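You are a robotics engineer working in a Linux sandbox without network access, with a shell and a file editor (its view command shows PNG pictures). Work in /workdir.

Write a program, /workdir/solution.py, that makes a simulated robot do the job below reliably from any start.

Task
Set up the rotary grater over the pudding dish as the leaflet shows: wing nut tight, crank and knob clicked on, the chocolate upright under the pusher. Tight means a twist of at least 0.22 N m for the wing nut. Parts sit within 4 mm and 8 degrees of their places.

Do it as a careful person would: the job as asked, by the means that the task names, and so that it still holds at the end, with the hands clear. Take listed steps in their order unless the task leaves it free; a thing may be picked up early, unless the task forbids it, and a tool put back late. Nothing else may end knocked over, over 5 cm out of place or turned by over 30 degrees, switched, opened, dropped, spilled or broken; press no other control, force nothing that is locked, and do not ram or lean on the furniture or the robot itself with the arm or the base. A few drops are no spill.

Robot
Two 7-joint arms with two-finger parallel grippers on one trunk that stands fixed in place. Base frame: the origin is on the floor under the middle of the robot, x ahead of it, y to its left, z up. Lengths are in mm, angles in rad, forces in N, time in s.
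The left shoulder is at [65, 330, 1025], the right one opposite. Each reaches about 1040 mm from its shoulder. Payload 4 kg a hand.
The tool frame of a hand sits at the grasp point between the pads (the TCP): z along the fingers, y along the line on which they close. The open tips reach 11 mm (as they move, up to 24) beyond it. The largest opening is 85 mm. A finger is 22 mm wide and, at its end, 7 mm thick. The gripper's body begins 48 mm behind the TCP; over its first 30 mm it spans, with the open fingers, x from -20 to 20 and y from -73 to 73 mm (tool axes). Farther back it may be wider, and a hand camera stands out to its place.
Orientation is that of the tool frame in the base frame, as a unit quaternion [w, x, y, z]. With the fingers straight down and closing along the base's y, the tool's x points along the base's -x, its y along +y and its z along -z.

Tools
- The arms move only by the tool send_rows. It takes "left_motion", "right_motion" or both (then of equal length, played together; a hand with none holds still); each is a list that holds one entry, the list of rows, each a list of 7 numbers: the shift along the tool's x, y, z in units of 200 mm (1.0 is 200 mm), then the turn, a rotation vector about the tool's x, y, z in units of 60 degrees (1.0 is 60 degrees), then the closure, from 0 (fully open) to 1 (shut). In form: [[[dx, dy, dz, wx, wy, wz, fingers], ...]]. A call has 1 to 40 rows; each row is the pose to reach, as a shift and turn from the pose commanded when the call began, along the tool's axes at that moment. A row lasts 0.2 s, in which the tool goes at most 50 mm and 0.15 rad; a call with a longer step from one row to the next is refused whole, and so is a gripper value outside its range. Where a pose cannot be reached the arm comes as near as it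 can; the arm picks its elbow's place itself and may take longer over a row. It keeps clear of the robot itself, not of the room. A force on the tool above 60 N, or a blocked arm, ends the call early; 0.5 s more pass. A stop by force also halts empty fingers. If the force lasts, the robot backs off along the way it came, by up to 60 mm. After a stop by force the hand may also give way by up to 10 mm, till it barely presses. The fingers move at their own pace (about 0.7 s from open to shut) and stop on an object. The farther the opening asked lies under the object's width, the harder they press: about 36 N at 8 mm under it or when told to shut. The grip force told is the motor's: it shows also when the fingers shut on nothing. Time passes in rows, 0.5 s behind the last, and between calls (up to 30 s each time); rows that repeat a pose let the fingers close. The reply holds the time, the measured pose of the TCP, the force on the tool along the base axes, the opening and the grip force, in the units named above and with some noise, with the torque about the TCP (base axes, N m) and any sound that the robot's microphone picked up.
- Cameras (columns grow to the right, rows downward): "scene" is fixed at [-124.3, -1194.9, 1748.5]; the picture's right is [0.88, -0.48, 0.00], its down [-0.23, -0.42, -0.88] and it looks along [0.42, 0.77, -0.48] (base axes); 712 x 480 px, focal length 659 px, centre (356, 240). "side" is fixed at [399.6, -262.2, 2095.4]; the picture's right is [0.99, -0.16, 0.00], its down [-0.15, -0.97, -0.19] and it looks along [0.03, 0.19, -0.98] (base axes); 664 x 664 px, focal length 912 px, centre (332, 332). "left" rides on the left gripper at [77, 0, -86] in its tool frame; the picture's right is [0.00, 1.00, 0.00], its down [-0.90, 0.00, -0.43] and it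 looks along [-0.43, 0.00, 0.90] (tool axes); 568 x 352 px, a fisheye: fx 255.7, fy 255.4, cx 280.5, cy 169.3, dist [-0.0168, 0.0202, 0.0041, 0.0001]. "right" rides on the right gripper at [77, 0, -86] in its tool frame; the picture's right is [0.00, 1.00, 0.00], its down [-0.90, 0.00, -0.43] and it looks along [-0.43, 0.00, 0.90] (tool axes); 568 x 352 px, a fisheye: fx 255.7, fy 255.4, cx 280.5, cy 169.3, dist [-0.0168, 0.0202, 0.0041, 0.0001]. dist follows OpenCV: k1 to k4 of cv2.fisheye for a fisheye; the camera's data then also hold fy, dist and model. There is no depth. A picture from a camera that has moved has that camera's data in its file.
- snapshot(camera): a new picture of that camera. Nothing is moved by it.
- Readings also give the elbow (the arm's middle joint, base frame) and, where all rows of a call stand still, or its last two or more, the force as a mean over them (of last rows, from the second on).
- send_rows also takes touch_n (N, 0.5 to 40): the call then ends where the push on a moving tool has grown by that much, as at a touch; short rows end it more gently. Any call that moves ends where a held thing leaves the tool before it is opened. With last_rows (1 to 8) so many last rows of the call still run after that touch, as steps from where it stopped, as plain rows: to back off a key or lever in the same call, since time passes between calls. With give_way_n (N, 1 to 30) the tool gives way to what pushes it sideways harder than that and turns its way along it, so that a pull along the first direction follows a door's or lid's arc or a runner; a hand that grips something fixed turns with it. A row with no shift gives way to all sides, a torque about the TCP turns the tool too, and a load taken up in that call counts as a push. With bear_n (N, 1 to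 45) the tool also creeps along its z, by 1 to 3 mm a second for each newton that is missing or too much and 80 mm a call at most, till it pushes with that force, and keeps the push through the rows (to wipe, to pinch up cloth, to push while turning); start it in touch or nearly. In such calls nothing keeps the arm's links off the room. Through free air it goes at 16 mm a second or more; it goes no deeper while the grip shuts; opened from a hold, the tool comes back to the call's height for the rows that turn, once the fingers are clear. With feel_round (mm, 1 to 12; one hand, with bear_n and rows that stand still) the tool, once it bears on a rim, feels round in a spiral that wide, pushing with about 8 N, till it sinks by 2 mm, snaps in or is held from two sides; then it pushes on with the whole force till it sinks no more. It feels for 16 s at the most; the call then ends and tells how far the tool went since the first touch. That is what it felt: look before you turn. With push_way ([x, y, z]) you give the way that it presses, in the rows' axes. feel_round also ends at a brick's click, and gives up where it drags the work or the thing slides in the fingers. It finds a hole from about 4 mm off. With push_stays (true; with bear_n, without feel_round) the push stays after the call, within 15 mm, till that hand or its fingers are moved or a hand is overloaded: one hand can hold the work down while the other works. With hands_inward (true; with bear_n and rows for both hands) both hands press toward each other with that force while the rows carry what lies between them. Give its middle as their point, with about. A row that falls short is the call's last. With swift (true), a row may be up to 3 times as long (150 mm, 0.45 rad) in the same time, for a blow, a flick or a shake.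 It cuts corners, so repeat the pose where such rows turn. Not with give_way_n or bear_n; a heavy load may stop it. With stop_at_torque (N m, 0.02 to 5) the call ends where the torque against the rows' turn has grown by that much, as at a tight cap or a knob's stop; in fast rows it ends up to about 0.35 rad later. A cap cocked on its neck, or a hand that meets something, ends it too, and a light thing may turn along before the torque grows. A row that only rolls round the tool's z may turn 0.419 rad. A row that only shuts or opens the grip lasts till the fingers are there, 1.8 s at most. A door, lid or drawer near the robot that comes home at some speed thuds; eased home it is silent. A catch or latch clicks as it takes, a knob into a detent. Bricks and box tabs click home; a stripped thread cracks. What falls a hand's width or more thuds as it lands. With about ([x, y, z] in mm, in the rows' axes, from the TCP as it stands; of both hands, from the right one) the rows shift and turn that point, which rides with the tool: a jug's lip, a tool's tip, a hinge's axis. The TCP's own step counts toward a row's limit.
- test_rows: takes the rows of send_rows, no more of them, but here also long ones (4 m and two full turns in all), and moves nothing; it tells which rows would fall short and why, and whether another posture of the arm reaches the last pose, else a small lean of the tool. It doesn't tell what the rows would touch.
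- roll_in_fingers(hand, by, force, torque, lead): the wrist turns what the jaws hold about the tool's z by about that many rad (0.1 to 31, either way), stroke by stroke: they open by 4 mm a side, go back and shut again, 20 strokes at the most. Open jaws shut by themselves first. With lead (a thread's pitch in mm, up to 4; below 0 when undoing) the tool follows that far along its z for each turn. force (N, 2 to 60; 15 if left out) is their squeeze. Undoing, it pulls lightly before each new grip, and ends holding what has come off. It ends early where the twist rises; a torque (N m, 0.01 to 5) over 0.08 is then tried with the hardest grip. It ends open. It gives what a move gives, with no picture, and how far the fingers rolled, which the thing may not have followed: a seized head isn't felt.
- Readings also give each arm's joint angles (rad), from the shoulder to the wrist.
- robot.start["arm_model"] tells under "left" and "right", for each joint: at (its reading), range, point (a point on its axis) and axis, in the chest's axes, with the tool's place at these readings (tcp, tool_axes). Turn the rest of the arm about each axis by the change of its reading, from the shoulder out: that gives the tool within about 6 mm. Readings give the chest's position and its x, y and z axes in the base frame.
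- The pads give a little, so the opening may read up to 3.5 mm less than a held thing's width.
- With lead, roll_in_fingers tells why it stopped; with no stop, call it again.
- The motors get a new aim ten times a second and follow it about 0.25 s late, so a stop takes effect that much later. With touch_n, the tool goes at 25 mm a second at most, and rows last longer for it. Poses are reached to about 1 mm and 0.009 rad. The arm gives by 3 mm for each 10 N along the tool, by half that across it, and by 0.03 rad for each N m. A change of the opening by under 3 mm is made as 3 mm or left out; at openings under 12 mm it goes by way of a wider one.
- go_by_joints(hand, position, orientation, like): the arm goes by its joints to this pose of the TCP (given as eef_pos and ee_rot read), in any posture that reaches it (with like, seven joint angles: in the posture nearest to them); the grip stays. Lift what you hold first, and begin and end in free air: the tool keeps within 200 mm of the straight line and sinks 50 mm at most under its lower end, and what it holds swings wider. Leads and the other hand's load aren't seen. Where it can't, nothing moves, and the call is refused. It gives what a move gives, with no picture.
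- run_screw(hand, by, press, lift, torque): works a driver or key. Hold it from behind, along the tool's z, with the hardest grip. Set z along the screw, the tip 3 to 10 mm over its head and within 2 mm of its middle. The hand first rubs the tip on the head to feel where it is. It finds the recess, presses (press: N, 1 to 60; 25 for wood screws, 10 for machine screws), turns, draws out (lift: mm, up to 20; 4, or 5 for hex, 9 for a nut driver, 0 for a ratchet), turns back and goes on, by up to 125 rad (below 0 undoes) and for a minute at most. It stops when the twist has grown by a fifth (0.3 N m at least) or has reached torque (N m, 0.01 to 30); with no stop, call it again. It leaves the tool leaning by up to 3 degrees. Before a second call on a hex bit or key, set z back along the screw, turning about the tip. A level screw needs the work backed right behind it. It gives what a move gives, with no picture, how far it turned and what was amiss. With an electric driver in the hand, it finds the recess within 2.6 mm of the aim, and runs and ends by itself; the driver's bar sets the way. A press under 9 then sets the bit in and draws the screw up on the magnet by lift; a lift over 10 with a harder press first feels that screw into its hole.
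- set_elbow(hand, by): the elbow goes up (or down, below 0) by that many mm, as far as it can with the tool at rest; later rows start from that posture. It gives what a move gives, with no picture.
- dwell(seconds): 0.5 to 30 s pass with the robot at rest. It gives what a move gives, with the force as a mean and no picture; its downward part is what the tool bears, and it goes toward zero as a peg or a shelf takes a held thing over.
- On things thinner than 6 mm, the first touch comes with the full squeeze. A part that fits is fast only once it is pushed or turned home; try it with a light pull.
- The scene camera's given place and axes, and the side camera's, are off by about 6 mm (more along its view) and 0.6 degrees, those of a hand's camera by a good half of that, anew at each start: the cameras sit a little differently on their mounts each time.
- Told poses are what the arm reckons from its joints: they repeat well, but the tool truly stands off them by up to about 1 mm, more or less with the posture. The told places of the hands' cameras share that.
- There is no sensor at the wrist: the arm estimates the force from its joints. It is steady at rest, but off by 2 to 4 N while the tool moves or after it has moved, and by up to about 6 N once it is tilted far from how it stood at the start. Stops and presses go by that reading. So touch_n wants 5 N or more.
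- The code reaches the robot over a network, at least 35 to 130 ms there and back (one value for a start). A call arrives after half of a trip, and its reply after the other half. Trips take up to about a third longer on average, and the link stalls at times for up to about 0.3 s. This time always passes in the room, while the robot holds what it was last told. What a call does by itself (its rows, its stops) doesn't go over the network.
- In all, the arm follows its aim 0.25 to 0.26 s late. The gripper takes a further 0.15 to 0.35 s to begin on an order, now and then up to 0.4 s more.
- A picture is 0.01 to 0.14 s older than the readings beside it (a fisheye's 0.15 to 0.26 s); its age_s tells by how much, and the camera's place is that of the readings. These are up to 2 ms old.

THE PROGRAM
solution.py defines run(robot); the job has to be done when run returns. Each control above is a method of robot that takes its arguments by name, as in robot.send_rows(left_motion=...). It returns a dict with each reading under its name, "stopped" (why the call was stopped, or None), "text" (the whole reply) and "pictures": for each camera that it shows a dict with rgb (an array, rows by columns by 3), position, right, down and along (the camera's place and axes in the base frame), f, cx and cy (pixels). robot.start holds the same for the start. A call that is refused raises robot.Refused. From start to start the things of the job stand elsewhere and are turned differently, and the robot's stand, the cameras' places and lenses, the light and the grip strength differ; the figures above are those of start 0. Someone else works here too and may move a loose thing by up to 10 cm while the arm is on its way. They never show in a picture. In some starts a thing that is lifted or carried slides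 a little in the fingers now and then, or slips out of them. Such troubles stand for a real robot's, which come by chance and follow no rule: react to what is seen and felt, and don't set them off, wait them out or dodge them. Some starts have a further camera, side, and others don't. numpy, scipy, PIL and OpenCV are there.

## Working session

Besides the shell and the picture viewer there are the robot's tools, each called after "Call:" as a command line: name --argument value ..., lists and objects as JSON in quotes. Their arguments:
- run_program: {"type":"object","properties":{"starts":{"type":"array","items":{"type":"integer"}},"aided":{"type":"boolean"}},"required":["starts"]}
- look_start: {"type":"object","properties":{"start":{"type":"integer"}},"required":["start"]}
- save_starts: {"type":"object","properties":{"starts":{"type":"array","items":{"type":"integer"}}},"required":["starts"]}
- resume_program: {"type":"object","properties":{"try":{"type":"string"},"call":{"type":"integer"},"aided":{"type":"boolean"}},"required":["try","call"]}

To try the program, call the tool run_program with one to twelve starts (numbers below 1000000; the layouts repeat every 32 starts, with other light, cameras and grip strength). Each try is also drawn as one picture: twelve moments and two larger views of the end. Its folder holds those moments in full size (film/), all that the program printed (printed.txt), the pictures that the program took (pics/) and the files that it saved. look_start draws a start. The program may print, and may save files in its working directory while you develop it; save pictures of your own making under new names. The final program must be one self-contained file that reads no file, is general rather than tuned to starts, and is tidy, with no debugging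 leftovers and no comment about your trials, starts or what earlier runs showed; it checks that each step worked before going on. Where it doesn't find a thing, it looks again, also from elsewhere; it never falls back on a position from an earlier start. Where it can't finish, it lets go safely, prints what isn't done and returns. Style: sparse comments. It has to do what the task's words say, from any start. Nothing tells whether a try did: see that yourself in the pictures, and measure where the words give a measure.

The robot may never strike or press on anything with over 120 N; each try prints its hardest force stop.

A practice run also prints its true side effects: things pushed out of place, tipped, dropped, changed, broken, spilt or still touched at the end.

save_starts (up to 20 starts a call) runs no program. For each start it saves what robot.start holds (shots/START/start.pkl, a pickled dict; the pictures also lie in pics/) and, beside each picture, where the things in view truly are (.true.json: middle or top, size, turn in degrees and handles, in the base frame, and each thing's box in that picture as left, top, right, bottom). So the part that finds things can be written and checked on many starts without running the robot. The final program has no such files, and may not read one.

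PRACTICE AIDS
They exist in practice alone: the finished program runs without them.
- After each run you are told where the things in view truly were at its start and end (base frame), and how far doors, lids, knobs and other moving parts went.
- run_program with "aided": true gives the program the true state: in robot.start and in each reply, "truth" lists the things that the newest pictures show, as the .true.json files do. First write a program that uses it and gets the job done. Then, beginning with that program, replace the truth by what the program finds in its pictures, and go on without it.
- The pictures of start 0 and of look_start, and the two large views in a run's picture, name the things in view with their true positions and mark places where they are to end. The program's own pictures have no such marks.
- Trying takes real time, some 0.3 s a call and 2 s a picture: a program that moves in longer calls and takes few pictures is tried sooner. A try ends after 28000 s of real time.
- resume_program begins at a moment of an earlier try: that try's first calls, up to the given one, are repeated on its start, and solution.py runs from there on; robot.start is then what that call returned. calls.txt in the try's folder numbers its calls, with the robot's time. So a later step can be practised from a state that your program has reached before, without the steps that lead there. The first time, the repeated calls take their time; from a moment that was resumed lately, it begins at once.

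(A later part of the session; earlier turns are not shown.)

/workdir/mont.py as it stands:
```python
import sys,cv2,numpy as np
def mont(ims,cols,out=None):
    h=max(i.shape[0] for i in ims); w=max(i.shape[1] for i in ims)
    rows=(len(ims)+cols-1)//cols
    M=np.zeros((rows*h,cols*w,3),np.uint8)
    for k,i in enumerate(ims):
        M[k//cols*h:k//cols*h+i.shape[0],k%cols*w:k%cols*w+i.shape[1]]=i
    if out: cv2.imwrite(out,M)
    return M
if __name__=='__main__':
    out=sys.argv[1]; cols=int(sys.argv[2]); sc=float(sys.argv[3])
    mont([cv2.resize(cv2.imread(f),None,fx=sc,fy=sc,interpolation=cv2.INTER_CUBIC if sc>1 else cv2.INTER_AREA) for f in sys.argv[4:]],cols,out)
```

```bash
cd /workdir; cat src/d_see.py src/e_kin.py src/f_room.py src/g_arm.py
```

```text
# ---------------------------------------------------------------- fitting a part to pictures

ON_COUNTER = vec(15, 15, 0.4, 0.01, 0.01, 15)
FINE, WIDE = (3, 2, 1.5, 1.5), (8, 6, 4, 3, 2, 1.5, 1.5)


def nudge(d):
    """Pose of a small shift (mm) and turn (degrees)."""
    return pose(d[:3], rot(np.radians(d[3:6])))


def fit(views, mesh, T0, spread, frame=None, screens=None, reaches=WIDE, mount_spread=None):
    """Lay the mesh's edges on those in the pictures. `spread` says how far the pose may be off along
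    the axes of `frame`; with `mount_spread` the views' camera mount is fitted too.
    Returns the pose and the share of the outline that the pictures bear out."""
    frame = pose(T0[:3, 3]) if frame is None else frame
    local, mount0 = inv(frame) @ T0, views[0].mount
    spread = np.r_[spread, [] if mount_spread is None else mount_spread]
    x, share = np.zeros(len(spread)), 0

    def place(x):
        if mount_spread is not None:
            for view in views:
                view.mount = mount0 @ nudge(x[6:])
        return frame @ nudge(x) @ local

    for reach in reaches:
        T, seen = place(x), []
        for i, view in enumerate(views):
            idx, s, normal, outline = view.edge_points(mesh, T, screens[i] if screens else ())
            if len(idx):
                P = mesh.edges[idx, 0] * (1 - s) + mesh.edges[idx, 1] * s
                uv = view.project(apply(T, P))
                offset, strength = view.find_edges(uv, normal, reach)
                seen.append((view, P, normal, uv + offset[:, None] * normal, strength, outline))
        if sum(len(s[1]) for s in seen) < 12:
            return T0, 0

        def residual(x):
            T = place(x)
            return np.concatenate([((view.project(apply(T, P)) - goal) * normal).sum(1) for view, P, normal, goal, *_ in seen])

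        strength, outline = (np.concatenate([s[k] for s in seen]) for k in (4, 5))
        r = residual(x)
        J = np.stack([(residual(x + 0.01 * e) - r) / 0.01 for e in np.eye(len(x))], 1)
        trust = strength ** 2 / (strength ** 2 + 25) * np.where(outline, 1, 0.5)
        step = np.zeros(len(x))
        for _ in range(6):
            w = trust / (1 + ((r + J @ step) / (0.45 * reach)) ** 2) ** 2
            step = -np.linalg.solve(J.T @ (J * w[:, None]) + np.diag(2 / spread ** 2), J.T @ (w * r) + 2 * x / spread ** 2)
        x = x + step
        share = ((np.abs(r + J @ step) < 1) & (strength > 2.5))[outline].mean() if outline.any() else 0
    return place(x), share


# ---------------------------------------------------------------- finding things

def plane(xs, ys, z):
    return np.stack([*np.meshgrid(xs, ys, indexing="ij"), np.full((len(xs), len(ys)), z)], -1)


def find_hob(views):
    """The front left corner of the dark hob in the light counter, or None."""
    P = plane(np.arange(100, 1000, 2), np.arange(-900, 500, 2), COUNTER + 2)
    X, Y, _ = plane(np.arange(-100, 101, 2), np.arange(-100, 101, 2), 0).transpose(2, 0, 1)
    hob = (X > 0) & (Y < 0)
    outside, inside = (X > -40) & ~hob & (np.maximum(-X, Y) < 30), hob & (np.minimum(X, -Y) < 30)
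    pattern = (outside / outside.sum() - inside / inside.sum()).astype(np.float32)
    score = 0
    for view in views:
        uv = view.project(P)
        bright = np.clip((view.sample(view.channels, uv)[..., 0] - 55) / 25, -1, 1) * view.sees(uv)
        score = score + np.maximum(cv2.filter2D(bright, -1, pattern) - 1, 0) ** 2
    return P.reshape(-1, 3)[score.argmax(), :2] if score.max() > 0.3 else None


# ---------------------------------------------------------------- kinematics

def spin(axis, angles):
    return Rotation.from_rotvec(np.outer(angles, axis)).as_matrix()


def euler_zyz(R, sign):
    return np.c_[np.arctan2(sign * R[:, 1, 2], sign * R[:, 0, 2]), sign * np.arccos(np.clip(R[:, 2, 2], -1, 1)),
                 np.arctan2(sign * R[:, 2, 1], -sign * R[:, 2, 0])]


class Chain:
    """An arm's joints, reckoned from its upright zero posture."""

    def __init__(self, model, chest):
        T, points, axes = np.eye(4), [], []
        for p, a, q in zip(model["point"], model["axis"], model["at"]):
            points.append(apply(T, p))
            axes.append(T[:3, :3] @ unit(vec(*a)))
            R = rot(-axes[-1] * q)
            T = pose(points[-1] - R @ points[-1], R) @ T
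        self.points, self.axes = np.array(points) + chest, np.round(axes)
        self.tool = moved(T @ pose(model["tcp"], np.transpose(model["tool_axes"])), chest)
        self.tool[:3, :3] = np.round(self.tool[:3, :3])
        self.signs = self.axes.sum(1)
        self.limits = np.array(model["range"])
        self.shoulder = vec(*self.points[0, :2], self.points[1, 2])
        self.upper, self.fore, self.hand = np.diff([*self.points[1::2, 2], self.tool[2, 3]])

    def forward(self, Q):
        """Elbows, wrists and tool poses of the postures Q."""
        Q = np.atleast_2d(Q)
        R, t, joints = np.tile(np.eye(3), (len(Q), 1, 1)), np.zeros((len(Q), 3)), []
        for p, a, q in zip(self.points, self.axes, Q.T):
            joints.append(R @ p + t)
            R = R @ spin(a, q)
            t = joints[-1] - R @ p
        T = np.tile(np.eye(4), (len(Q), 1, 1))
        T[:, :3, :3], T[:, :3, 3] = R @ self.tool[:3, :3], R @ self.tool[:3, 3] + t
        return joints[3], joints[5], T

    def inverse(self, T, swivels, signs=((1, 1), (-1, 1), (1, -1), (-1, -1))):
        """Postures that reach T with the elbow swung by these angles from straight up."""
        wrist = T[:3, 3] - self.hand * T[:3, 2]
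        swivel = np.radians(np.tile(swivels, len(signs)))[:, None]
        s2, s6 = np.repeat(signs, len(swivels), 0).T
        aim = np.tile(wrist, (len(swivel), 1))
        for _ in range(3):
            d = np.linalg.norm(aim - self.shoulder, axis=1, keepdims=True)
            n = (aim - self.shoulder) / d
            up = unit(EZ - n * n[:, 2:])
            c = np.clip((d * d + self.upper ** 2 - self.fore ** 2) / (2 * d * self.upper), -0.9999, 0.9999)
            u = c * n + np.sqrt(1 - c * c) * (np.cos(swivel) * up + np.sin(swivel) * np.cross(n, up))
            f = unit(n * d - self.upper * u)
            y = unit(np.cross(u, f))
            last = np.stack([np.cross(y, f), y, f], 1) @ T[:3, :3] @ self.tool[:3, :3].T
            Q = np.c_[euler_zyz(np.stack([np.cross(y, u), y, u], 2), s2), np.arccos(np.clip((u * f).sum(1), -1, 1)),
                      euler_zyz(last, s6)] * self.signs
            miss = wrist - self.forward(Q)[1]
            aim = aim + miss
        return Q[np.linalg.norm(miss, axis=1) < 6]

    def within_reach(self, T):
        return np.linalg.norm(T[..., :3, 3] - self.hand * T[..., :3, 2] - self.shoulder, axis=-1) < self.upper + self.fore - 8

    def slack(self, Q):
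        """How far each posture stays from the joints' ends, rad."""
        return np.minimum(Q - self.limits[:, 0], self.limits[:, 1] - Q).min(-1)


def quaternion(T):
    x, y, z, w = Rotation.from_matrix(T[:3, :3]).as_quat()
    return [float(w), float(x), float(y), float(z)]


def read_pose(reply, side):
    w, x, y, z = reply[side + "_ee_rot"]
    return pose(reply[side + "_eef_pos"], Rotation.from_quat([x, y, z, w]).as_matrix())


# ---------------------------------------------------------------- the room, and ways through it

def region(*planes):
    """Convex solid: the points p with n.p <= n.q for each (n, q)."""
    return np.array([[*unit(vec(*n)), -unit(vec(*n)) @ vec(*q)] for n, q in planes])


def kitchen(corner):
    """The fixed furniture, laid out from the hob's front left corner."""
    def at(x, y, z=0):
        return corner[0] + x, corner[1] + y, COUNTER + z

    def block(x, y0, y1, z):
        return region(((-1, 0, 0), at(x, 0)), ((0, -1, 0), at(0, y0)), ((0, 1, 0), at(0, y1)), ((0, 0, 1), at(0, 0, z)))

    return {
        "counter": block(-95, -2000, 2000, 0),
        "fridge": block(-118, 540, 2000, 2000),
        "fridge handle": block(-185, 1060, 1140, 2000),
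        "hob": block(0, -2000, -35, 58),
        "pot": block(0, -2000, -255, 165),
        "back wall": block(530, -2000, 2000, 2000),
        "leaflet": region(((-0.82, 0, 0.57), at(302, 0)), ((0, 0, 1), at(0, 0, 285)), ((0, -1, 0), at(0, 30))),
        "hood": region(((-0.79, 0, -0.61), at(422, 0, 440)), ((0, 1, 0), at(0, 70)), ((0, 0, -1), at(0, 0, 440))),
    }


def room_gap(room, P):
    """Distance of the points P from the furniture."""
    free = np.inf
    for planes in room.values():
        out = P @ planes[:, :3].T + planes[:, 3]
        free = np.minimum(free, np.linalg.norm(np.maximum(out, 0), axis=-1) + np.minimum(out.max(-1), 0))
    return free


def line_of_balls(a, b, radius, n):
    return np.c_[np.linspace(a, b, n), np.full(n, radius)]


TRUNK = np.r_[line_of_balls(vec(-70, 0, 750), vec(-70, 0, 1450), 35, 17), [[-15, 0, 1540, 105]]]


def hand_balls(opening, load=None):
    """Balls (x, y, z, radius) in the tool frame that cover the hand, and the points it carries."""
    y, tip = opening / 2, tip_reach(opening)
    balls = [(0, 0, z, 43) for z in (-265, -225, -185, -150, -115)] + [(81, 0, -98, 25), (-42, 0, -102, 23)]
    for s in (-1, 1):
        balls += [(62, 26 * s, -151, 24), (0, s * (y + 3), tip - 9, 13), (0, s * (y + 3), tip - 28, 13),
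                  (0, s * (y + 16), tip - 47, 19), (0, s * (44 + 0.13 * opening), -64 - 0.1 * opening, 25)]
    if load is not None:
        cells = np.unique(np.round(load / 14), axis=0) * 14
        balls += [(*c, 10) for c in cells]
    return np.array(balls, float)


def arm_balls(chain, Q, hand):
    """Centres (per posture) and radii of the balls that cover an arm."""
    elbow, wrist, T = chain.forward(Q)
    upper = [chain.shoulder + s * (elbow - chain.shoulder) for s in np.linspace(0.25, 1, 6)]
    fore = [elbow + s * (wrist - elbow) for s in np.linspace(0.17, 1, 6)]
    tool = np.einsum("nij,kj->nki", T[:, :3, :3], hand[:, :3]) + T[:, None, :3, 3]
    return np.concatenate([np.stack(upper + fore, 1), tool], 1), np.r_[[52] * 5, 68, 58, 48, 46, 46, 50, 58, hand[:, 3]]


def ball_gap(C, balls):
    return (cdist(C.reshape(-1, 3), balls[:, :3]) - balls[:, 3]).min(1).reshape(C.shape[:2])


class Space:
    """What an arm must keep clear of: furniture, the robot (balls) and the things on the counter (points)."""

    def __init__(self, chain, hand, room, balls, points):
        self.chain, self.hand, self.room = chain, hand, room
        self.balls, self.things = np.r_[TRUNK, balls], cKDTree(points)
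        self.column = line_of_balls(chain.shoulder - 280 * EZ, chain.shoulder, 70, 6)

    def room_round(self, Q, count=None):
        """Free room round each ball of each posture; of the first `count` balls alone if given."""
        C, r = arm_balls(self.chain, Q, self.hand)
        C, r = C[:, :count], r[:count]
        free = np.minimum(self.things.query(C, distance_upper_bound=110)[0], ball_gap(C, self.balls) - 15)
        free[:, 10:] = np.minimum(free[:, 10:], ball_gap(C[:, 10:], self.column))
        return np.minimum(np.minimum(free, room_gap(self.room, C)) - r, 50)

    def clearance(self, Q):
        return self.room_round(Q).min(1)

    def hand_room(self, poses):
        """Free room round the hand and its load at each of these poses."""
        C = self.hand[:, :3] @ np.swapaxes(poses[..., :3, :3], -1, -2) + poses[..., None, :3, 3]
        return (np.minimum(self.things.query(C, distance_upper_bound=55)[0], room_gap(self.room, C)) - self.hand[:, 3]).min(-1)

    def postures(self, T, count=None):
        """The postures that reach T, and how awkward each is."""
        Q = self.chain.inverse(T, np.arange(-130, 131, 10))
        Q = Q[(self.chain.slack(Q) > 0.07) & (Q[:, 3] > 0.3)]
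        if not len(Q):
            return Q, np.zeros(0)
        free = self.room_round(Q, count)
        ok = (free[:, :12].min(1) > 12) & (free.min(1) > 3)
        Q, links = Q[ok], free[ok, :12].min(1)
        tight = np.c_[self.chain.slack(Q) / 0.4, (Q[:, 3] - 0.2) / 0.45, np.abs(Q[:, 5]) / 0.4, links / 50]
        return Q, 15 * (np.maximum(1 - tight, 0) ** 2).sum(1)

    def thread(self, stages):
        """The easiest unbroken run of postures through the stages (postures, awkwardness), and its cost."""
        total, links = stages[0][1], []
        for (before, _), (Q, cost) in zip(stages, stages[1:]):
            if not len(before) or not len(Q):
                return None, np.inf
            far = cdist(before, Q)
            options = total[:, None] + np.where(far < 1.0, 3 * far ** 2, np.inf)
            links.append(options.argmin(0))
            total = options.min(0) + cost * 3 / len(stages)
        picks = [total.argmin()]
        for link in links[::-1]:
            picks.append(link[picks[-1]])
        return [Q[k] for (Q, _), k in zip(stages, picks[::-1])], total.min()

    def open_between(self, a, b, margin):
        Q = np.linspace(a, b, int((np.abs(b - a) * vec(1, 1, 0.8, 0.8, 0.5, 0.5, 0.3)).sum() / 0.04) + 2)
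        return (self.clearance(Q) >= margin(Q)).all()

    def route(self, a, b):
        """Postures from a to b with free straight ways between them, or None."""
        ends, rng = self.clearance(np.array([a, b])), np.random.default_rng(0)
        for wanted in (20, 8):
            def margin(Q):
                return np.minimum(wanted, (ends - 2.5 + 25 * cdist(Q, [a, b]) ** 2).min(1))

            path = [a, b] if self.open_between(a, b, margin) else self.explore(a, b, margin, rng)
            if path:
                return self.shorten(path, margin, rng)
        return None

    def explore(self, a, b, margin, rng):
        trees = [([a], [-1]), ([b], [-1])]

        def grow(tree, goal, most):
            nodes, parents = tree
            k = int(np.linalg.norm(np.array(nodes) - goal, axis=1).argmin())
            for _ in range(most):
                d = goal - nodes[k]
                last = np.linalg.norm(d) < 0.4
                q = goal if last else nodes[k] + 0.4 * unit(d)
                if not self.open_between(nodes[k], q, margin):
                    break
                nodes.append(q)
                parents.append(k)
                k = len(nodes) - 1
                if last:
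                    return k, True
            return k, False

        def branch(tree, k):
            return [] if k < 0 else branch(tree, tree[1][k]) + [tree[0][k]]

        for n in range(900):
            s = rng.random()
            goal = a + s * (b - a) + rng.normal(size=7) * (0.3 + min(n, 300) / 400)
            goal = np.clip(goal, self.chain.limits[:, 0] + 0.1, self.chain.limits[:, 1] - 0.1)
            i, _ = grow(trees[n % 2], goal, 2)
            j, met = grow(trees[1 - n % 2], trees[n % 2][0][i], 30)
            if met:
                i, j = (i, j) if n % 2 == 0 else (j, i)
                return branch(trees[0], i) + branch(trees[1], j)[::-1][1:]
        return None

    def shorten(self, path, margin, rng):
        for _ in range(60):
            if len(path) < 3:
                break
            i, j = np.sort(rng.choice(len(path) - 1, 2, replace=False))
            p, q = (path[k] + rng.random() * (path[k + 1] - path[k]) for k in (i, j))
            if self.open_between(p, q, margin):
                path = path[:i + 1] + [p, q] + path[j + 1:]
        short = [0]
        while short[-1] < len(path) - 1:
            i = short[-1]
            short.append(next(j for j in range(len(path) - 1, i, -1) if j == i + 1 or self.open_between(path[i], path[j], margin)))
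        return [path[k] for k in short]


# ---------------------------------------------------------------- the arms

class Trouble(Exception):
    pass


def between(A, B, s):
    return pose(A[:3, 3] + s * (B[:3, 3] - A[:3, 3]), A[:3, :3] @ rot(s * rotvec(inv(A) @ B)))


class Arm:
    def __init__(self, cell, side):
        self.cell, self.side = cell, side
        self.chain = Chain(cell.reply["arm_model"][side], vec(*cell.reply["chest position"]))
        self.mount = np.eye(4)
        self.closure = float(np.clip(1 - self.opening / 85, 0, 1))
        self.holds = self.held = None

    def read(self, key):
        return np.array(self.cell.reply[f"{self.side}_{key}"], float)

    T = property(lambda self: read_pose(self.cell.reply, self.side))
    q = property(lambda self: self.read("joint angles"))
    force = property(lambda self: self.read("contact_force"))
    moment = property(lambda self: self.read("moment"))
    opening = property(lambda self: float(self.read("opening")))

    def rows(self, poses):
        steps = [inv(self.T) @ T for T in poses]
        return [[[*(D[:3, 3] / 200).tolist(), *(rotvec(D) / np.radians(60)).tolist(), self.closure] for D in steps]]

    def follow(self, poses, **options):
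        return self.cell.call("send_rows", **{self.side + "_motion": self.rows(poses)}, **options)

    def move(self, T, step=25, rest=1, **options):
        """Straight to T, `step` mm a row."""
        while True:
            start = self.T
            far, turned = gap(start, T)
            n = int(max(far / step, turned / 7)) + 1
            reply = self.follow([between(start, T, k / n) for k in range(1, min(n, 36) + 1)] + [T] * rest * (n <= 36), **options)
            if n <= 36 or reply["stopped"] or gap(start, self.T)[0] < 1:
                return reply

    def slide(self, d, **options):
        return self.move(moved(self.T, d), **options)

    def open_to(self, opening):
        self.closure = float(np.clip(1 - opening / 85, 0, 1))
        return self.follow([self.T] * 3)

    def hop(self, q, T=None, splits=3):
        """Through free air to the posture q."""
        T = self.chain.forward(q)[2][0] if T is None else T
        try:
            reply = self.cell.call("go_by_joints", hand=self.side, position=T[:3, 3].tolist(), orientation=quaternion(T), like=q.tolist())
        except self.cell.robot.Refused:
            if not splits:
                raise Trouble(f"the {self.side} arm refused a move") from None
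            self.hop(self.q + 0.45 * (q - self.q), None, splits - 1)
            return self.hop(q, T, splits - 1)
        if reply["stopped"]:
            raise Trouble(reply["stopped"])

    def view(self, reply):
        return View(reply["pictures"][self.side], self.mount, apply(self.T, hand_screen(self.opening)))

    def look(self):
        return self.view(self.cell.robot.snapshot(camera=self.side))
```

```bash
cd /workdir; cat src/h_plan.py src/i_cell.py; cat p16.py; cat v/s4.py
```

```text
# ---------------------------------------------------------------- ways to take a part and bring it to its place

def spins(n):
    return [turn(EZ, 360 * k / n) for k in range(n)]


SPINS = {name: spins(n) for name, n in dict(housing=1, washer=24, nut=2, dish=24, drum=24, crank=1, knob=24,
                                            hopper=2, chocolate=4, pusher=2).items()}
ALIKE = SPINS | {name: SPINS[name] + [T @ shift(z=height) @ DOWN for T in SPINS[name]]
                 for name, height in (("washer", 7.8), ("chocolate", 30))}


def across(heading, height):
    return shift(z=height) @ turn(EZ, heading + 90) @ DOWN


def endwise(height):
    return shift(z=height) @ turn(EX, 90)


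# the tool's pose in the part, the width there, how far the pads may reach beyond, cost
PINCHES = {
    "housing": [(across(90, 122), 37.2, 9, 0), (across(0, 124), 42.2, 5, 10), (across(90, 89.7), 56, 15, 20),
                (across(90, 42), 32, 15, 20), (across(0, 42), 32, 15, 20)],
    "washer": [(across(0, 5.5), 21.6, 4.2, 0)],
    "nut": [(across(90, 6), 16, 4.7, 0), (across(0, 13), 34, 9, 12)],
    "dish": [(across(0, 29), 57.4, 10, 0)],
    "drum": [(across(0, 90), 52.6, 11, 0)],
    "crank": [(across(90, 11), 25, 9.5, 0)] + [(across(a, 13.5), 25, 5, 5) for a in (0, 30, 60, 120, 150)],
    "knob": [(across(0, 14), 20.6, 12, 0), (endwise(17.5), 35, 15, 15)],
    "hopper": [(across(90, 29), 42.3, 12, 0), (across(0, 29), 47.3, 12, 0)],
    "chocolate": [(across(0, 25), 22.2, 5, 0)],
    "pusher": [(across(90, 29), 26.6, 6, 0), (across(0, 29), 31.2, 6, 0)],
}
PLAY = 12

Goal = namedtuple("Goal", "pose out cost")
Plan = namedtuple("Plan", "cost arm name width held pick goal poses postures")


def pinch(frame, tilt, width, room):
    """The tool's pose in a part's frame; a tilt above 0 brings the hand's camera over the part."""
    down = vec(-np.sin(np.radians(tilt)), 0, np.cos(np.radians(tilt)))
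    tip = tip_reach(width)
    middle, corner = vec(0, 0, tip - 9), vec(-11 * np.clip(tilt / 20, -1, 1), 0, tip)
    reach = 11 * abs(down[0]) + 9 * max(down[2], 0)
    spot = middle
    if abs(tilt) < 80 and reach > room:
        spot = middle + (corner - middle) * min(1, (reach - room) / ((corner - middle) @ down))
    return frame @ turn(EY, tilt) @ pose(-spot)


def lean(T):
    return angle(T[:3, 2], -EZ)


def awkward(T, free):
    """Cost of a tool pose with so much room round the hand: leaning, with the camera low, or in a tight spot."""
    return 0.06 * lean(T) + 8 * max(0, -T[2, 0]) + 60 / max(free - 3, 0.5) - 5


def upward(T):
    return [moved(T, h * EZ) for h in (0, 20, 45, 75)]


def way_in(T, out):
    return [T, T @ shift(z=-30), moved(T, out / 2)] + upward(moved(T, out))[:3]


class Planner:
    """Plans for one part among the things `at` their poses."""

    def __init__(self, cell, name, at):
        self.cell, self.name, self.start = cell, name, at[name]
        self.others = cloud({k: T for k, T in at.items() if k != name})
        self.loose = cKDTree(cloud({k: T for k, T in at.items() if k != name and k in cell.loose}))
        self.walls = {k: v for k, v in cell.room.items() if k != "counter"}
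        self.bare = {arm: cell.space(arm, self.others, hand_balls(50), alone=True) for arm in cell.arms}
        self.known = {}

    def room_for(self, poses, opening):
        if not any(arm.chain.within_reach(poses[0]) for arm in self.cell.arms):
            return 0
        corners = np.array([apply(T, hand_corners(opening)[2:]) for T in poses])
        free = min(room_gap(self.walls, corners).min() - 4, corners[..., 2].min() - COUNTER + 1)
        for T in poses:
            if free > 4:
                free = min(free, hand_clearance(T, opening, self.others))
        return free

    def picks(self, G, width):
        """(cost, tool pose, the part in the tool's frame) for the pinch G on each like side of the part."""
        own = apply(self.start, CLOUD[self.name])
        for S in ALIKE[self.name]:
            T = self.start @ S @ G
            if T[2, 2] > -0.3 or abs(T[2, 1]) > 0.72:
                continue
            tips = np.r_[hand_corners(width)[:2], hand_corners(width + PLAY)[:2]]
            back = max(0, COUNTER + 1.2 - apply(T, tips)[..., 2].min()) / -T[2, 2]
            T = T @ shift(z=-back)
            free = self.room_for(upward(T), width + PLAY) if back < 7 else 0
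            if free > 4 and min(hand_clearance(A, width + PLAY, own) for A in upward(T)[:2]) > 3:
                yield awkward(T, free) + back + 10 * T[2, 1] ** 2, T, inv(G @ shift(z=-round(back, 1)))

    def places(self, held, width, goals):
        for goal in goals:
            T = goal.pose @ inv(held)
            free = self.room_for(way_in(T, goal.out), width + PLAY - 3) if T[2, 2] < -0.03 else 0
            if free > 4:
                yield awkward(T, free) + goal.cost, goal

    def open_to_part(self, goal):
        swept = [apply(moved(goal.pose, s * goal.out), CLOUD[self.name]) for s in (0, 0.5, 1)]
        return self.loose.query(np.concatenate(swept), distance_upper_bound=7)[0].min() > 6

    def options(self, goals):
        goals, found = [goal for goal in goals if self.open_to_part(goal)], []
        for frame, width, room, cost in PINCHES[self.name] if goals else ():
            for flip in (0, 180) if len(SPINS[self.name]) == 1 else (0,):
                for tilt in range(-170, 171, 10):
                    places = {}
                    for pick_cost, T, held in self.picks(pinch(frame @ turn(EZ, flip), tilt, width, room), width):
                        key = tuple(held[:3, 3].round())
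                        if key not in places:
                            places[key] = list(self.places(held, width, goals))
                        for c, goal in places[key]:
                            turned = 3 - np.trace((T @ held)[:3, :3].T @ goal.pose[:3, :3])
                            found.append((cost + pick_cost + c + turned, width, T, held, goal))
        return sorted(found, key=lambda option: option[0])

    def carry(self, space, pick, held, goal, long_way):
        """Tool poses that lift the part, take it low across the counter and bring it before its place."""
        first, last = moved(pick @ held, 40 * EZ), moved(goal.pose, goal.out)
        spin, way = rotvec(last @ inv(first)), last[:3, 3] - first[:3, 3]
        if long_way:
            spin = spin - 2 * np.pi * unit(spin)
        lifts, found = np.arange(0, 221, 20), []
        for bend in (0, 70, -70, 140, -140):
            n = int(max(np.hypot(np.linalg.norm(way), 2.3 * bend) / 70, np.linalg.norm(spin) / 0.45)) + 1
            s = np.linspace(0, 1, 3 * n + 1)[:, None]
            track = first[:3, 3] + s * way + 4 * s * (1 - s) * bend * unit(np.cross(EZ, way))
            if bend and not self.cell.over_counter(track[1:-1], 20).all():
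                continue
            line = np.array([pose(p, rot(t * spin) @ first[:3, :3]) @ inv(held) for p, t in zip(track, s)])
            grid = np.array([shift(z=h) for h in lifts]) @ line[:, None]
            free = (space.hand_room(grid) > 7) & space.chain.within_reach(grid)
            stretches = [free[max(k - 3, 0):k + 4].all(0) for k in range(0, len(line), 3)]
            if all(stretch.any() for stretch in stretches):
                poses = [column[stretch.argmax()] for column, stretch in zip(grid[::3], stretches)]
                found.append((np.mean([(T @ held)[2, 3] for T in poses]) + 0.15 * abs(bend), poses + [line[-1]]))
                if found[-1][0] < track[:, 2].mean() + 35:
                    break
        return min(found, key=lambda f: f[0])[1] if found else None

    def stage(self, arm, T):
        key = arm.side, T.round(1).tobytes()
            self.known[key] = self.bare[arm].postures(T, 14)

    def best(self, goals, also=None):
        """The easiest plan that brings the part to one of the goals, or None."""
        best, tries = None, 0
        for cost, width, pick, held, goal in self.options(goals):
            if tries > 120 or best and (cost > best.cost or tries > 10):
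                break
            for arm in self.cell.arms:
                ends = [self.stage(arm, pick)]
                if len(ends[0][0]):
                    ends.append(self.stage(arm, goal.pose @ inv(held)))
                if not len(ends[-1][0]) or best and cost + sum(c.min() for _, c in ends) > best.cost:
                    continue
                tries += 1
                space = self.cell.space(arm, self.others, hand_balls(width, apply(held, CLOUD[self.name])), alone=True)
                for long_way in (False, True) if gap(pick @ held, goal.pose)[1] > 100 else (False,):
                    poses = self.carry(space, pick, held, goal, long_way)
                    if poses is None:
                        continue
                    stages = [space.postures(T) for T in poses[:-1]] + [self.stage(arm, poses[-1])]
                    postures, effort = space.thread([ends[0], *stages, ends[1]])
                    plan = Plan(cost + effort, arm, self.name, width, held, pick, goal, poses, postures)
                    if plan.cost < (best.cost if best else np.inf) and (also is None or also(plan)):
                        best = plan
        return best


def in_the_way(plan, at):
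    """The things, nearest first, that the plan's hand or part comes close to."""
    poses = upward(plan.pick) + way_in(plan.goal.pose @ inv(plan.held), plan.goal.out)
    swept = cKDTree(np.concatenate([apply(T @ plan.held, CLOUD[plan.name]) for T in poses[4:]]))
    free = {}
    for name, T in at.items():
        P = apply(T, CLOUD[name])
        free[name] = min(swept.query(P)[0].min() - 2, *(hand_clearance(A, plan.width + PLAY, P) for A in poses))
    return sorted((name for name in free if free[name] < 8), key=free.get)


# ---------------------------------------------------------------- getting about

def aimed(spot, yaw, down, distance):
    """Tool pose whose camera looks at the spot along this heading, so many degrees below the level."""
    R = (turn(EZ, yaw + 180) @ DOWN @ turn(EY, 115.5 - down))[:3, :3]
    return pose(spot - R @ (vec(77, 0, -86) + distance * vec(-0.43, 0, 0.9)), R)


class Cell:
    """The robot, the furniture, and where the parts were last seen."""

    def __init__(self, robot):
        self.robot, self.reply = robot, robot.start
        self.right, self.left = self.arms = [Arm(self, side) for side in ("right", "left")]
        self.at, self.loose = {}, set(SPINS)
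        self.corner = self.room = None

    def call(self, name, **given):
        self.reply = getattr(self.robot, name)(**given)
        return self.reply

    def other(self, arm):
        return self.left if arm is self.right else self.right

    def over_counter(self, P, margin=0):
        P = P[..., :2] - self.corner
        return ((P > vec(-48, 0) + margin) & (P < vec(302, 525) - margin)).all(-1)

    def on_counter(self, x, y, z=0):
        return vec(*(self.corner + (x, y)), COUNTER + z)

    def obstacles(self):
        if len(self.at) < len(MESH):
            return np.array([self.on_counter(x, y, 130) for x in range(-40, 300, 15) for y in range(0, 525, 15)])
        return cloud({name: T for name, T in self.at.items() if name not in (self.right.holds, self.left.holds)})

    def space(self, arm, points=None, hand=None, alone=False):
        other = self.other(arm)
        balls = line_of_balls(other.chain.shoulder - 280 * EZ, other.chain.shoulder, 70, 6)
        if not alone:
            C, r = arm_balls(other.chain, other.q, hand_balls(other.opening))
            balls = np.r_[np.c_[C[0], r], balls]
        if hand is None:
            hand = hand_balls(arm.opening, apply(arm.held, CLOUD[arm.holds]) if arm.holds else None)
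        return Space(arm.chain, hand, self.room, balls, self.obstacles() if points is None else points)

    def travel(self, arm, T, posture=None):
        """Round all obstacles to the tool pose T."""
        space = self.space(arm)
        if posture is None:
            Q, cost = space.postures(T, 14)
            if not len(Q):
                raise Trouble(f"the {arm.side} arm can't reach its goal")
            posture = Q[(cost + 2 * np.linalg.norm(Q - arm.q, axis=1)).argmin()]
        path = space.route(arm.q, posture)
        if path is None:
            raise Trouble(f"the {arm.side} arm finds no free way")
        stops = [q for a, b in zip(path, path[1:]) for q in np.linspace(a, b, int(np.abs(b - a)[:6].max() / 0.8) + 2)[1:]]
        for q in stops[:-1]:
            arm.hop(q)
        arm.hop(posture, T)

    def park(self, arm):
        side = 1 if arm is self.left else -1
        T = pose((150, 300 * side, 1150)) @ turn(EZ, 90 * side) @ DOWN
        if gap(arm.T, T)[0] > 10:
            self.travel(arm, T)

    def viewpoint(self, arm, spot, yaw, down, distance):
        """(cost, tool pose, posture) from which the arm sees the spot about as asked."""
        space, options = self.space(arm), [(np.inf, None, None)]
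        for turned in range(-180, 180, 30):
            for steeper in (0, -20, 20):
                for farther in (0, 50):
                    cost = abs(turned) / 8 + abs(steeper) / 4 + farther / 10
                    T = aimed(spot, yaw + turned, down + steeper, distance + farther)
                    if cost < min(o[0] for o in options) and space.hand_room(T) > 15:
                        Q, effort = space.postures(T)
                        effort = cost + effort + np.linalg.norm(Q - arm.q, axis=1)
                        options += [(c, T, q) for c, q in zip(effort, Q)]
        return min(options, key=lambda o: o[0])

    def look_at(self, arm, spot, yaw, down, distance):
        _, T, posture = self.viewpoint(arm, spot, yaw, down, distance)
        if T is None:
            raise Trouble(f"the {arm.side} arm finds no place to look from")
        self.travel(arm, T, posture)
        return arm.look()
import pickle
np.set_printoptions(precision=2,suppress=True,linewidth=200)
SHOTS=[]
def _look(self):
    r=self.cell.robot.snapshot(camera=self.side)
    SHOTS.append(dict(tag='s',cam=self.side,pic=r['pictures'][self.side],truth=r.get('truth'),left=self.cell.left.T,right=self.cell.right.T,op=(self.cell.left.opening,self.cell.right.opening)))
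    pickle.dump(SHOTS,open('shots.pkl','wb'))
    return self.view(r)
Arm.look=_look
def run(robot):
    import time; t=time.time()
    c=Cell(robot); R,L=c.right,c.left
    c.corner=find_hob([a.view(robot.start) for a in c.arms]); c.room=kitchen(c.corner); print(c.corner)
    c.park(L)
    for x,y,yaw in ((60,100,180),(200,110,-90),(200,270,0),(190,420,60),(50,420,90),(50,270,150)):
        c.look_at(R,c.on_counter(x,y),yaw,90,300); print(R.T[:3,3],R.T[:3,2],R.T[:3,0],round(time.time()-t),c.reply['clock'])
    b=[t for s in SHOTS for t in s['truth'] if t['name']=='grater base'][0]['centre']
    for a in (R,L):
        for yaw,down in ((-90,65),(0,65),(90,65)):
            c.look_at(a,vec(*b),yaw,down,290); print(a.side,a.T[:3,3],a.T[:3,2],a.T[:3,0],round(time.time()-t),c.reply['clock'])
        if a is R:
            aim=R.T; rng=np.random.default_rng(0)
            for k in range(10):
                new=moved(aim,vec(*rng.normal(size=2)*(k%2),3)); D=inv(aim)@new
                c.call('send_rows',right_motion=[[[*(D[:3,3]/200),0,0,0,R.closure]]*2]); aim=new
                print('  err',R.T[:3,3]-aim[:3,3])
            c.park(R)
from simw import *
K=[0,2,6,9,11,13,18,23,26,28,29,3]
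allv=[]; per={}; left={}; rel=[]
for k in K:
    S=load(f'29:{k}'); at=true_poses({t['name']:t for s,v in S for t in s['truth']})
    R=[(s,v) for s,v in S if s['cam']=='right']; vs=[v for s,v in R]
    fit(vs,MESH['base'],at['base'],ON_COUNTER*vec(1,1,.2,1,1,1),screens=[[v.screen] for v in vs],mount_spread=vec(3,3,3,.4,.4,.4))
    rel+=[inv(s[s['cam']])@v.told for s,v in S]
    per[k]=vs; allv+=vs; left[k]=[v for s,v in S if s['cam']=='left']
rel=np.array(rel); print(rel.mean(0).round(4).tolist(), rel.std(0).round(4).tolist(), S[0][0]['pic']['along'],S[0][0]['pic']['position'])
EYE=pose(rel.mean(0)[:3,3]*vec(1,0,1))@turn(EY,-np.degrees(np.arcsin(-rel.mean(0)[0,2])))@turn(EZ,90); print(EYE,np.degrees(np.arcsin(-rel.mean(0)[0,2])))
for k in K:
    for v in per[k]+left[k]: v.told=EYE

def build(p):
    V={k:vec(x,p[k+'y'],p[k+'z']) for k,x in dict(A=11,B=11,C=11,D=-11,E=-11,F=11,G=11).items()}
    seg=[]
    for a,b,s0,s1,n in (('A','C',.12,.88,4),('C','D',.12,.85,2),('D','E',.1,.6,1),('B','F',.05,.9,1),('A','G',.03,.25,1),('F','G',.1,.9,2)):
        seg+=[[V[a]+s0*(V[b]-V[a]),V[a]+s1*(V[b]-V[a])]]*n
    seg=np.array(seg); seg=np.r_[seg,seg*vec(1,-1,1)]
    return Mesh(np.zeros((0,3,3)),seg,np.tile([EX,-EX],(len(seg),1,1))),np.eye(4)
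p=dict(Ay=50.1,Az=6.5,By=43.8,Bz=6.5,Cy=42.5,Cz=6.5,Dy=42.7,Dz=8,Ey=42.5,Ez=-29,Fy=43.8,Fz=-28.3,Gy=50.1,Gz=-28.3)
m0={k:per[k][0].mount for k in K}
for it in range(5):
    M=build(p)[0]; D={}
    for k in K:
        for v in per[k]: v.mount=m0[k]
        D[k],sh=fit(per[k],M,np.eye(4),vec(3,3,3,.01,.01,.01),reaches=(4,3,2,1.5,1.5))
    mean=np.mean([D[k][:3,3] for k in K],0); print('mean',mean,'std',np.std([D[k][:3,3] for k in K],0))
    for k in K:
        for v in per[k]: v.mount=inv(EYE)@pose(mean*vec(1,0,1)-D[k][:3,3])@EYE@m0[k]
    p=shapefit(allv,build,p,iters=(4,3,2,1.5,1.5),fixed=('Ez','Bz'),prior=2)
M=build(p)[0]
for k in K:
  for vs in (per[k],left[k]):
    if not vs: continue
    mm=vs[0].mount
    for v in vs: v.mount=np.eye(4)
    def cal(vs): return max((fit(vs,M,shift(x,0,z),vec(5,5,5,.25,.25,.25)) for x in (-3,3) for z in(-6,0,6)),key=lambda r:r[1])
    T,sh=cal(vs)
    each=np.array([cal([v])[0][:3,3] for v in vs])
    print(k,T[:3,3],round(sh,2),np.degrees(rotvec(T)),'single std',each.std(0),'base',(EYE@inv(m0[k])@inv(EYE))[:3,3]-T[:3,3] if vs is per[k] else '')
    for v in vs: v.mount=mm
mont([overlay(per[k][i],[(M,np.eye(4))],c=per[k][i].project(vec(0,sg*46,-8)),w=110,out=350,gam=0.45) for sg in(-1,1) for k,i in ((0,0),(11,6),(6,6))],3,'v/a.png')
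```

```bash
cd /workdir; cat dev.py simw.py plib.py py mkp.sh v/t8.py
```

```text
import glob,pickle,json,sys
for f in sorted(glob.glob('/workdir/src/[a-z]_*.py')): exec(compile(open(f).read(),f,'exec'))
from mont import mont
np.set_printoptions(precision=2,suppress=True,linewidth=160)
def step6(d): return pose(d[:3],rot(np.asarray(d[3:])/57.3))
def overlay(v,items,c=None,w=120,out=360,gam=0.7,screens=()):
    if c is None: c=v.project(apply(items[0][1],(items[0][0].tris.reshape(-1,3).min(0)+items[0][0].tris.reshape(-1,3).max(0))/2))
    sc=out/w
    M=np.array([[sc,0,out/2-sc*c[0]],[0,sc,out/2-sc*c[1]]])
    im=cv2.warpAffine(np.ascontiguousarray(v.pic['rgb'][...,::-1]),M,(out,out),flags=cv2.INTER_CUBIC)
    im=(255*(im/255.)**gam).astype(np.uint8)
    for m,T in items:
        idx,s,n,o=v.edge_points(m,T,screens,step=max(1,5/sc))
        P=m.edges[idx,0]+s*(m.edges[idx,1]-m.edges[idx,0])
        for q,oo in zip(v.project(apply(T,P))*sc+M[:,2],o):
            cv2.circle(im,(int(q[0]*16),int(q[1]*16)),10,(0,255,0) if oo else (255,255,0),-1,cv2.LINE_AA,4)
    return im
def shapefit(views,build,p0,fixed=(),iters=(6,4,3,2,2,1.5,1.5),mount=None,prior=3.,quiet=False,screens=()):
    """build(p)->(mesh,T); p dict; keys m0..m5 = mount of all views"""
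    p=dict(p0); keys=[k for k in p if k not in fixed]
    def setm(p):
        if 'm0' in p:
            for v in views: v.mount=step6([p[f'm{i}'] for i in range(6)])
    for reach in iters:
        setm(p); m,T=build(p); obs=[]
        for v in views:
            idx,s,n,o=v.edge_points(m,T,screens)
            if len(idx)==0: continue
            P=m.edges[idx,0]+s*(m.edges[idx,1]-m.edges[idx,0]); uv=v.project(apply(T,P))
            d,st=v.find_edges(uv,n,reach); obs.append((v,idx,s,n,uv+d[:,None]*n,st/(st+5)))
        def res(p):
            setm(p); m,T=build(p)
            return np.concatenate([((v.project(apply(T,m.edges[idx,0]+s*(m.edges[idx,1]-m.edges[idx,0])))-q)*n).sum(1) for v,idx,s,n,q,w in obs])
        w0=np.concatenate([o[-1] for o in obs]); r=res(p)
        J=np.stack([(res({**p,k:p[k]+0.01})-r)/0.01 for k in keys],1); dx=np.zeros(len(keys))
        off=np.array([p[k]-p0[k] for k in keys])
        for _ in range(6):
            e=r+J@dx; w=w0/(1+(e/(0.25*reach))**2)**2
            H=J.T@(J*w[:,None])+np.eye(len(keys))*10/prior**2
            dx=-np.linalg.solve(H,J.T@(w*r)+off*10/prior**2)
        for k,d in zip(keys,dx): p[k]+=d
    setm(p)
    if not quiet: print('n',len(r),'med',np.median(abs(e)).round(2),{k:round(float(v),2) for k,v in p.items()})
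    return p
def load(run,pref=''):
    run=str(run); d=glob.glob(f'/workdir/runs/{int(run.split(":")[0]):03d}_start{run.split(":")[1] if ":" in run else "*"}')[0]
    if glob.glob(d+'/shots.pkl'): S=pickle.load(open(d+'/shots.pkl','rb'))
    else:
        S=[]
        with open(d+'/log.pkl','rb') as f:
            while f.peek(1): S.append(pickle.load(f))
    def mk(s):
        c=s['cam']
        return View(s['pic'],s.get('mount'),apply(s[c],hand_screen(s['op'][c=='right'])) if c in('left','right') else None)
    return [(s,mk(s)) for s in S if s['tag'].startswith(pref)]
def start(s): return pickle.load(open(f'/workdir/shots/{s}/start.pkl','rb'))
def truth(s):
    T={}
    for f in glob.glob(f'/workdir/shots/{s}/pics/*.true.json'):
        for t in json.load(open(f))['things']: T[t['name']]=t
    return T
def stand(s):
    T=truth(s)
    for n,c in (('small burner cap',(569,-452)),('fridge door',(311,531)),('oven mode dial',(335,-429)),('front left knob',(443,-524))):
        if n in T: return np.array(T[n]['centre'][:2])-c
    return {2:vec(50,50),25:vec(50,100)}[s]
def rectify(v,x0,x1,y0,y1,z=900,res=1.):
    X,Y=np.meshgrid(np.arange(x1,x0,-res),np.arange(y1,y0,-res),indexing='ij')
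    P=np.stack([X,Y,0*X+z],-1); uv=v.project(P); ok=v.shows(uv,1)&(apply(inv(v.T),P)[...,2]>0)
    return (v.sample(v.rgb,uv)*ok[...,None])[...,::-1].astype(np.uint8).copy()
def wire(v,lines,sc=1.5):
    im=cv2.resize(np.ascontiguousarray(v.pic['rgb'][...,::-1]),None,fx=sc,fy=sc,interpolation=cv2.INTER_CUBIC); im=(255*(im/255.)**0.75).astype(np.uint8)
    for a,b in lines:
        P=np.linspace(a,b,40); ok=apply(inv(v.T),P)[:,2]>10
        if ok.sum()>1: cv2.polylines(im,[((v.project(P[ok])+0.5)*sc).astype(np.int32)],False,(0,255,0),1)
    return im
def boxlines(lo,hi):
    import itertools
    C=[np.array(c,float) for c in itertools.product(*zip(lo,hi))]
    return [(a,b) for i,a in enumerate(C) for b in C[i+1:] if (a!=b).sum()==1]
# offline world from truth (dev)
from dev import *
import time
NAMES={'grater base':'base','grater housing':'housing','thick washer':'washer','pudding dish':'dish','grater drum':'drum','grater hopper':'hopper','chocolate chunk':'chocolate','grater pusher':'pusher','wing nut':'nut','grater crank':'crank','crank knob':'knob','drum rest':'rest'}
def true_poses(T):
    at={}
    for k,t in T.items():
        if k not in NAMES: continue
        n=NAMES[k]; c=vec(*t['centre']); yaw=t['yaw']
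        P=MESH[n].tris.reshape(-1,3); mid=(P.min(0)+P.max(0))/2
        if n=='drum':
            yaw=T['drum rest']['yaw'] if 'drum rest' in T else yaw+8
            A=turn(EZ,yaw+180)@turn(EY,90)
        elif n=='knob' and t['tilt']>45: A=turn(EZ,yaw+180)@turn(EY,86)
        else: A=turn(EZ,yaw)
        at[n]=pose(c)@A@pose(-mid)
        if n not in('drum','knob'): at[n][2,3]=900
    if 'rest' not in at and 'drum' in at: at['rest']=pose((*apply(at['drum'],(0,0,51))[:2],900))@turn(EZ,heading(at['drum'][:3,2]))
    return at
class FArm:
    def __init__(s,st,side): s.side=side; s.chain=Chain(st['arm_model'][side],vec(*st['chest position']))
class FCell:
    def __init__(s,k):
        st=start(k); s.arms=[FArm(st,'right'),FArm(st,'left')]; s.at=true_poses(truth(k)); s.room=kitchen(vec(396,-312)+stand(k))
        s.loose=set(SPINS); s.corner=vec(396,-312)+stand(k)
    def over_counter(s,P,m=0):
        P=P[...,:2]-s.corner
        return (P[...,0]>-48+m)&(P[...,0]<302-m)&(P[...,1]>m)&(P[...,1]<525-m)
    def space(s,arm,points,hand,alone=False):
        return Space(arm.chain,hand,s.room,np.zeros((0,4)),points)
def seats(B):
    H=B@POST; K=H@AXLE@shift(z=34)
    return dict(housing=H,washer=B@STUD@shift(z=6.6),nut=B@STUD@shift(z=19),dish=B@RECESS@shift(z=-3),drum=H@AXLE@shift(z=49.5)@DOWN,crank=K,knob=K@shift(52,0,7.5),hopper=H@shift(z=118),chocolate=H@shift(z=140),pusher=H@shift(z=142.7))
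LEAD=dict(housing=50,washer=32,nut=22,dish=25,drum=90,crank=30,knob=36,hopper=25,chocolate=30,pusher=30)
def goals(n,G): return [Goal(G@A,G[:3,2]*LEAD[n],0) for A in (spins(24) if n=='nut' else SPINS[n])]
def show(p):
    E=p.goal.pose@inv(p.held)
    return f'{p.name} {p.arm.side[0]} c{p.cost:.0f} w{p.width:.0f} lean {lean(p.pick):.0f}/{lean(E):.0f}{"u" if E[2,0]<-0.2 else ""}'
if __name__=='__main__':
  for k in map(int,sys.argv[1:]):
    c=FCell(k); out=[]; t=time.time()
    for n,G in seats(c.at['base']).items():
        p=Planner(c,n,c.at).best(goals(n,G))
        if p is None:
            p=Planner(c,n,{k:T for k,T in c.at.items() if k==n or k not in c.loose}).best(goals(n,G))
            out.append(f'**{n} NONE**' if p is None else f'**{n} blocked by {in_the_way(p,{k:c.at[k] for k in c.loose if k!=n})}**')
        elif p.cost>30: out.append(show(p))
        else: out.append(n[:3]+p.arm.side[0].upper())
        c.at[n]=G; c.loose.discard(n)
    print('==',k,stand(k),round(heading(c.at['base'][:3,0])),f'{time.time()-t:.0f}s',' | '.join(out),flush=True)

# ---- physics-test helpers (dev only)
import pickle,json,glob
np.set_printoptions(precision=2,suppress=True,linewidth=200)
_s=open('/workdir/simw.py').read(); exec(_s[_s.index('NAMES='):_s.index('class FArm')]); exec(_s[_s.index('def seats'):_s.index('if __name__')])
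def truth(s):
    T={}
    for f in glob.glob(f'/workdir/shots/{s}/pics/*.true.json'):
        for t in json.load(open(f))['things']: T[t['name']]=t
    return T
class Cell:
    def __init__(s,robot,k=0,off=(0,0)):
        s.robot=robot; s.reply=dict(robot.start); s.shots=[]; s.n=0
        if 'arm_model' not in s.reply: s.reply['arm_model']=pickle.load(open(f'/workdir/shots/{k}/start.pkl','rb'))['arm_model']
        s.L,s.R=Arm(s,'left'),Arm(s,'right'); s.arms=[s.R,s.L]; s.room=kitchen(vec(396,-312)+off); s.at=true_poses(truth(k)); s.loose=set(SPINS); s.corner=vec(396,-312)+off
        if k==0: s.at.update(P0); s.R.mount=nudge(vec(1.52,-1.6,-0.31,-0.04,0.1,-0.77))
        for a in (s.L,s.R):
            if a.read('grip_force')>5: a.closure=1.
    def over_counter(s,P,m=0):
        P=P[...,:2]-s.corner
        return (P[...,0]>-48+m)&(P[...,0]<302-m)&(P[...,1]>m)&(P[...,1]<525-m)
    def call(s,name,**kw):
        s.reply=getattr(s.robot,name)(**kw); s.n+=1
        ex=s.extra()
        if s.reply['stopped'] or ex: print('  !',s.n,name,ex)
        return s.reply
    def extra(s): return [l for l in s.reply['text'].split('\n') if l.strip() and not l.startswith(('left_','right_','chest','clock','truth','left joints','right joints','stops so far','hardest press'))]
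    def say(s,a,tag=''):
        print(s.n,tag,'t',s.reply['clock'],a.side,a.T[:3,3],'z',a.T[:3,2],'F',a.force,'M',a.moment,'op',a.opening,a.read('grip_force'))
    def snap(s,a,tag=''):
        cam=a if isinstance(a,str) else a.side
        r=s.robot.snapshot(camera=cam); s.n+=1; s.truth={t['name']:t for t in r.get('truth') or []}
        s.shots.append(dict(tag=tag,cam=cam,pic=r['pictures'][cam],truth=r.get('truth'),left=s.L.T,right=s.R.T,op=(s.L.opening,s.R.opening)))
        pickle.dump(s.shots,open('shots.pkl','wb'))
        return View(r['pictures'][cam],None if isinstance(a,str) else a.mount)
    def tr(s,*names):
        for k,t in s.truth.items():
            if any(k.endswith(n) for n in names): print('    truth',k,t['centre'],t.get('yaw'),t.get('tilt'),{q:w for q,w in t.items() if q not in('name','centre','yaw','tilt','size','box','foot_top_z')})
    def space(s,a,points=None,hand=None,alone=False):
        o=s.L if a is s.R else s.R
        balls=line_of_balls(o.chain.shoulder-280*EZ,o.chain.shoulder,70,6)
        if not alone:
            C,r=arm_balls(o.chain,o.q,hand_balls(o.opening)); balls=np.r_[np.c_[C[0],r],balls]
        if hand is None: hand=hand_balls(a.opening,apply(a.held,CLOUD[a.holds]) if a.holds else None)
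        if points is None: points=cloud({n:T for n,T in s.at.items() if n not in (s.L.holds,s.R.holds)})
        return Space(a.chain,hand,s.room,balls,points)
    def hop(s,a,q,T=None,depth=0):
        try: a.hop(q,T)
        except s.robot.Refused:
            if depth>2: raise
            s.hop(a,a.q+0.45*(q-a.q),None,depth+1); s.hop(a,q,T,depth+1)
    def travel(s,a,T,q=None,then=()):
        sp=s.space(a)
        if q is None:
            st=[sp.postures(A,14) for A in (T,*then)]
            if not len(st[0][0]): raise Trouble('goal not free')
            st[0]=(st[0][0],st[0][1]+2*np.linalg.norm(st[0][0]-a.q,axis=1)); q=sp.thread(st)[0][0]
        path=sp.route(a.q,q)
        if path is None: raise Trouble('no route')
        for p0,p1 in zip(path,path[1:]):
            n=int(np.abs((p1-p0)[:6]).max()/0.8)+1
            for k in range(1,n+1):
                s.hop(a,p0+(p1-p0)*k/n, T if p1 is path[-1] and k==n else None)
        a.move(T)
    def park(s,a):
        s.travel(a,grasp((150,300 if a is s.L else -300,1150),-90 if a is s.L else 90,0,85,11))
    def take(s,p):
        a=p.arm; print(show(p)); s.park(s.L if a is s.R else s.R)
        a.open_to(p.width+PLAY); s.travel(a,p.poses[0],p.postures[1]); s.snap(a,p.name+'_pre')
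        a.move(moved(p.pick,12*EZ)); a.move(p.pick,step=5); a.open_to(0); s.say(a,'grip'); a.holds,a.held=p.name,inv(a.T)@p.pick@p.held
        a.move(p.poses[0],step=15); s.snap(a,p.name+'_lift')
        for T,q in zip(p.poses[1:],p.postures[2:]): s.hop(a,q,T)
        a.move(moved(p.goal.pose@inv(a.held),p.goal.out)); s.snap(a,p.name+'_hover'); s.say(a,'hover')
    def drop(s,a):
        s.at[a.holds]=a.T@a.held; a.open_to(a.opening+10); s.snap(a,a.holds+'_open'); s.tr(a.holds); a.move(a.T@shift(z=-30)); a.slide(40*EZ); s.snap(a,a.holds+'_left'); s.tr(a.holds); a.holds=None
def grasp(c,yaw,tilt,width,depth,dx=0):
    """hand whose camera is toward heading yaw; tilt>0: camera on top"""
    T=pose(c)@turn(EZ,yaw+180)@DOWN@turn(EY,tilt)
    return T@shift(-dx,0,depth-tip_reach(width))
P0=dict(base=pose((498.4,-32.4,900))@turn(EZ,-89.8),housing=pose((443.7,141.1,900))@turn(EZ,-53.3),hopper=pose((488,-253.7,900))@turn(EZ,-101.7),chocolate=pose((402.5,-68.2,900))@turn(EZ,-31),
 washer=pose((652,-74.3,900)),pusher=pose((517.1,-161.2,900))@turn(EZ,-102.8),crank=pose((592,-92,900))@turn(EZ,-72),nut=pose((418.3,-202.4,900))@turn(EZ,-115.7),dish=pose((563.3,151.2,900)),
 knob=pose((578.8,-226.1,911.5))@turn(EZ,43)@turn(EY,86)@shift(z=-17.5),drum=pose((612,45,929))@turn(EZ,101)@turn(EY,90)@shift(z=-48))
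def aim(c,yaw,down,dist):
    """camera looks at c from dist, along heading yaw, `down` degrees below level (camera on top)"""
    T=turn(EZ,yaw+180)@DOWN@turn(EY,90-down+25.5)
    return pose(vec(*c)-T[:3,:3]@(vec(77,0,-86)+dist*vec(-0.43,0,0.903)),T[:3,:3])
#!/bin/sh
PYTHONPATH=/workdir:$PYTHONPATH exec python "$@"
#!/bin/sh
cat src/[a-h]_*.py plib.py $1 > solution.py
from dev import *
S=load(sys.argv[1]); print([f"{i}:{s['tag']}" for i,(s,v) in enumerate(S)])
ims=[cv2.resize(v.pic['rgb'][...,::-1],None,fx=0.85,fy=0.85,interpolation=cv2.INTER_AREA) for s,v in S]
mont([ims[int(i)] for i in sys.argv[2:]] or ims[:12],3,'v/a.png')
```

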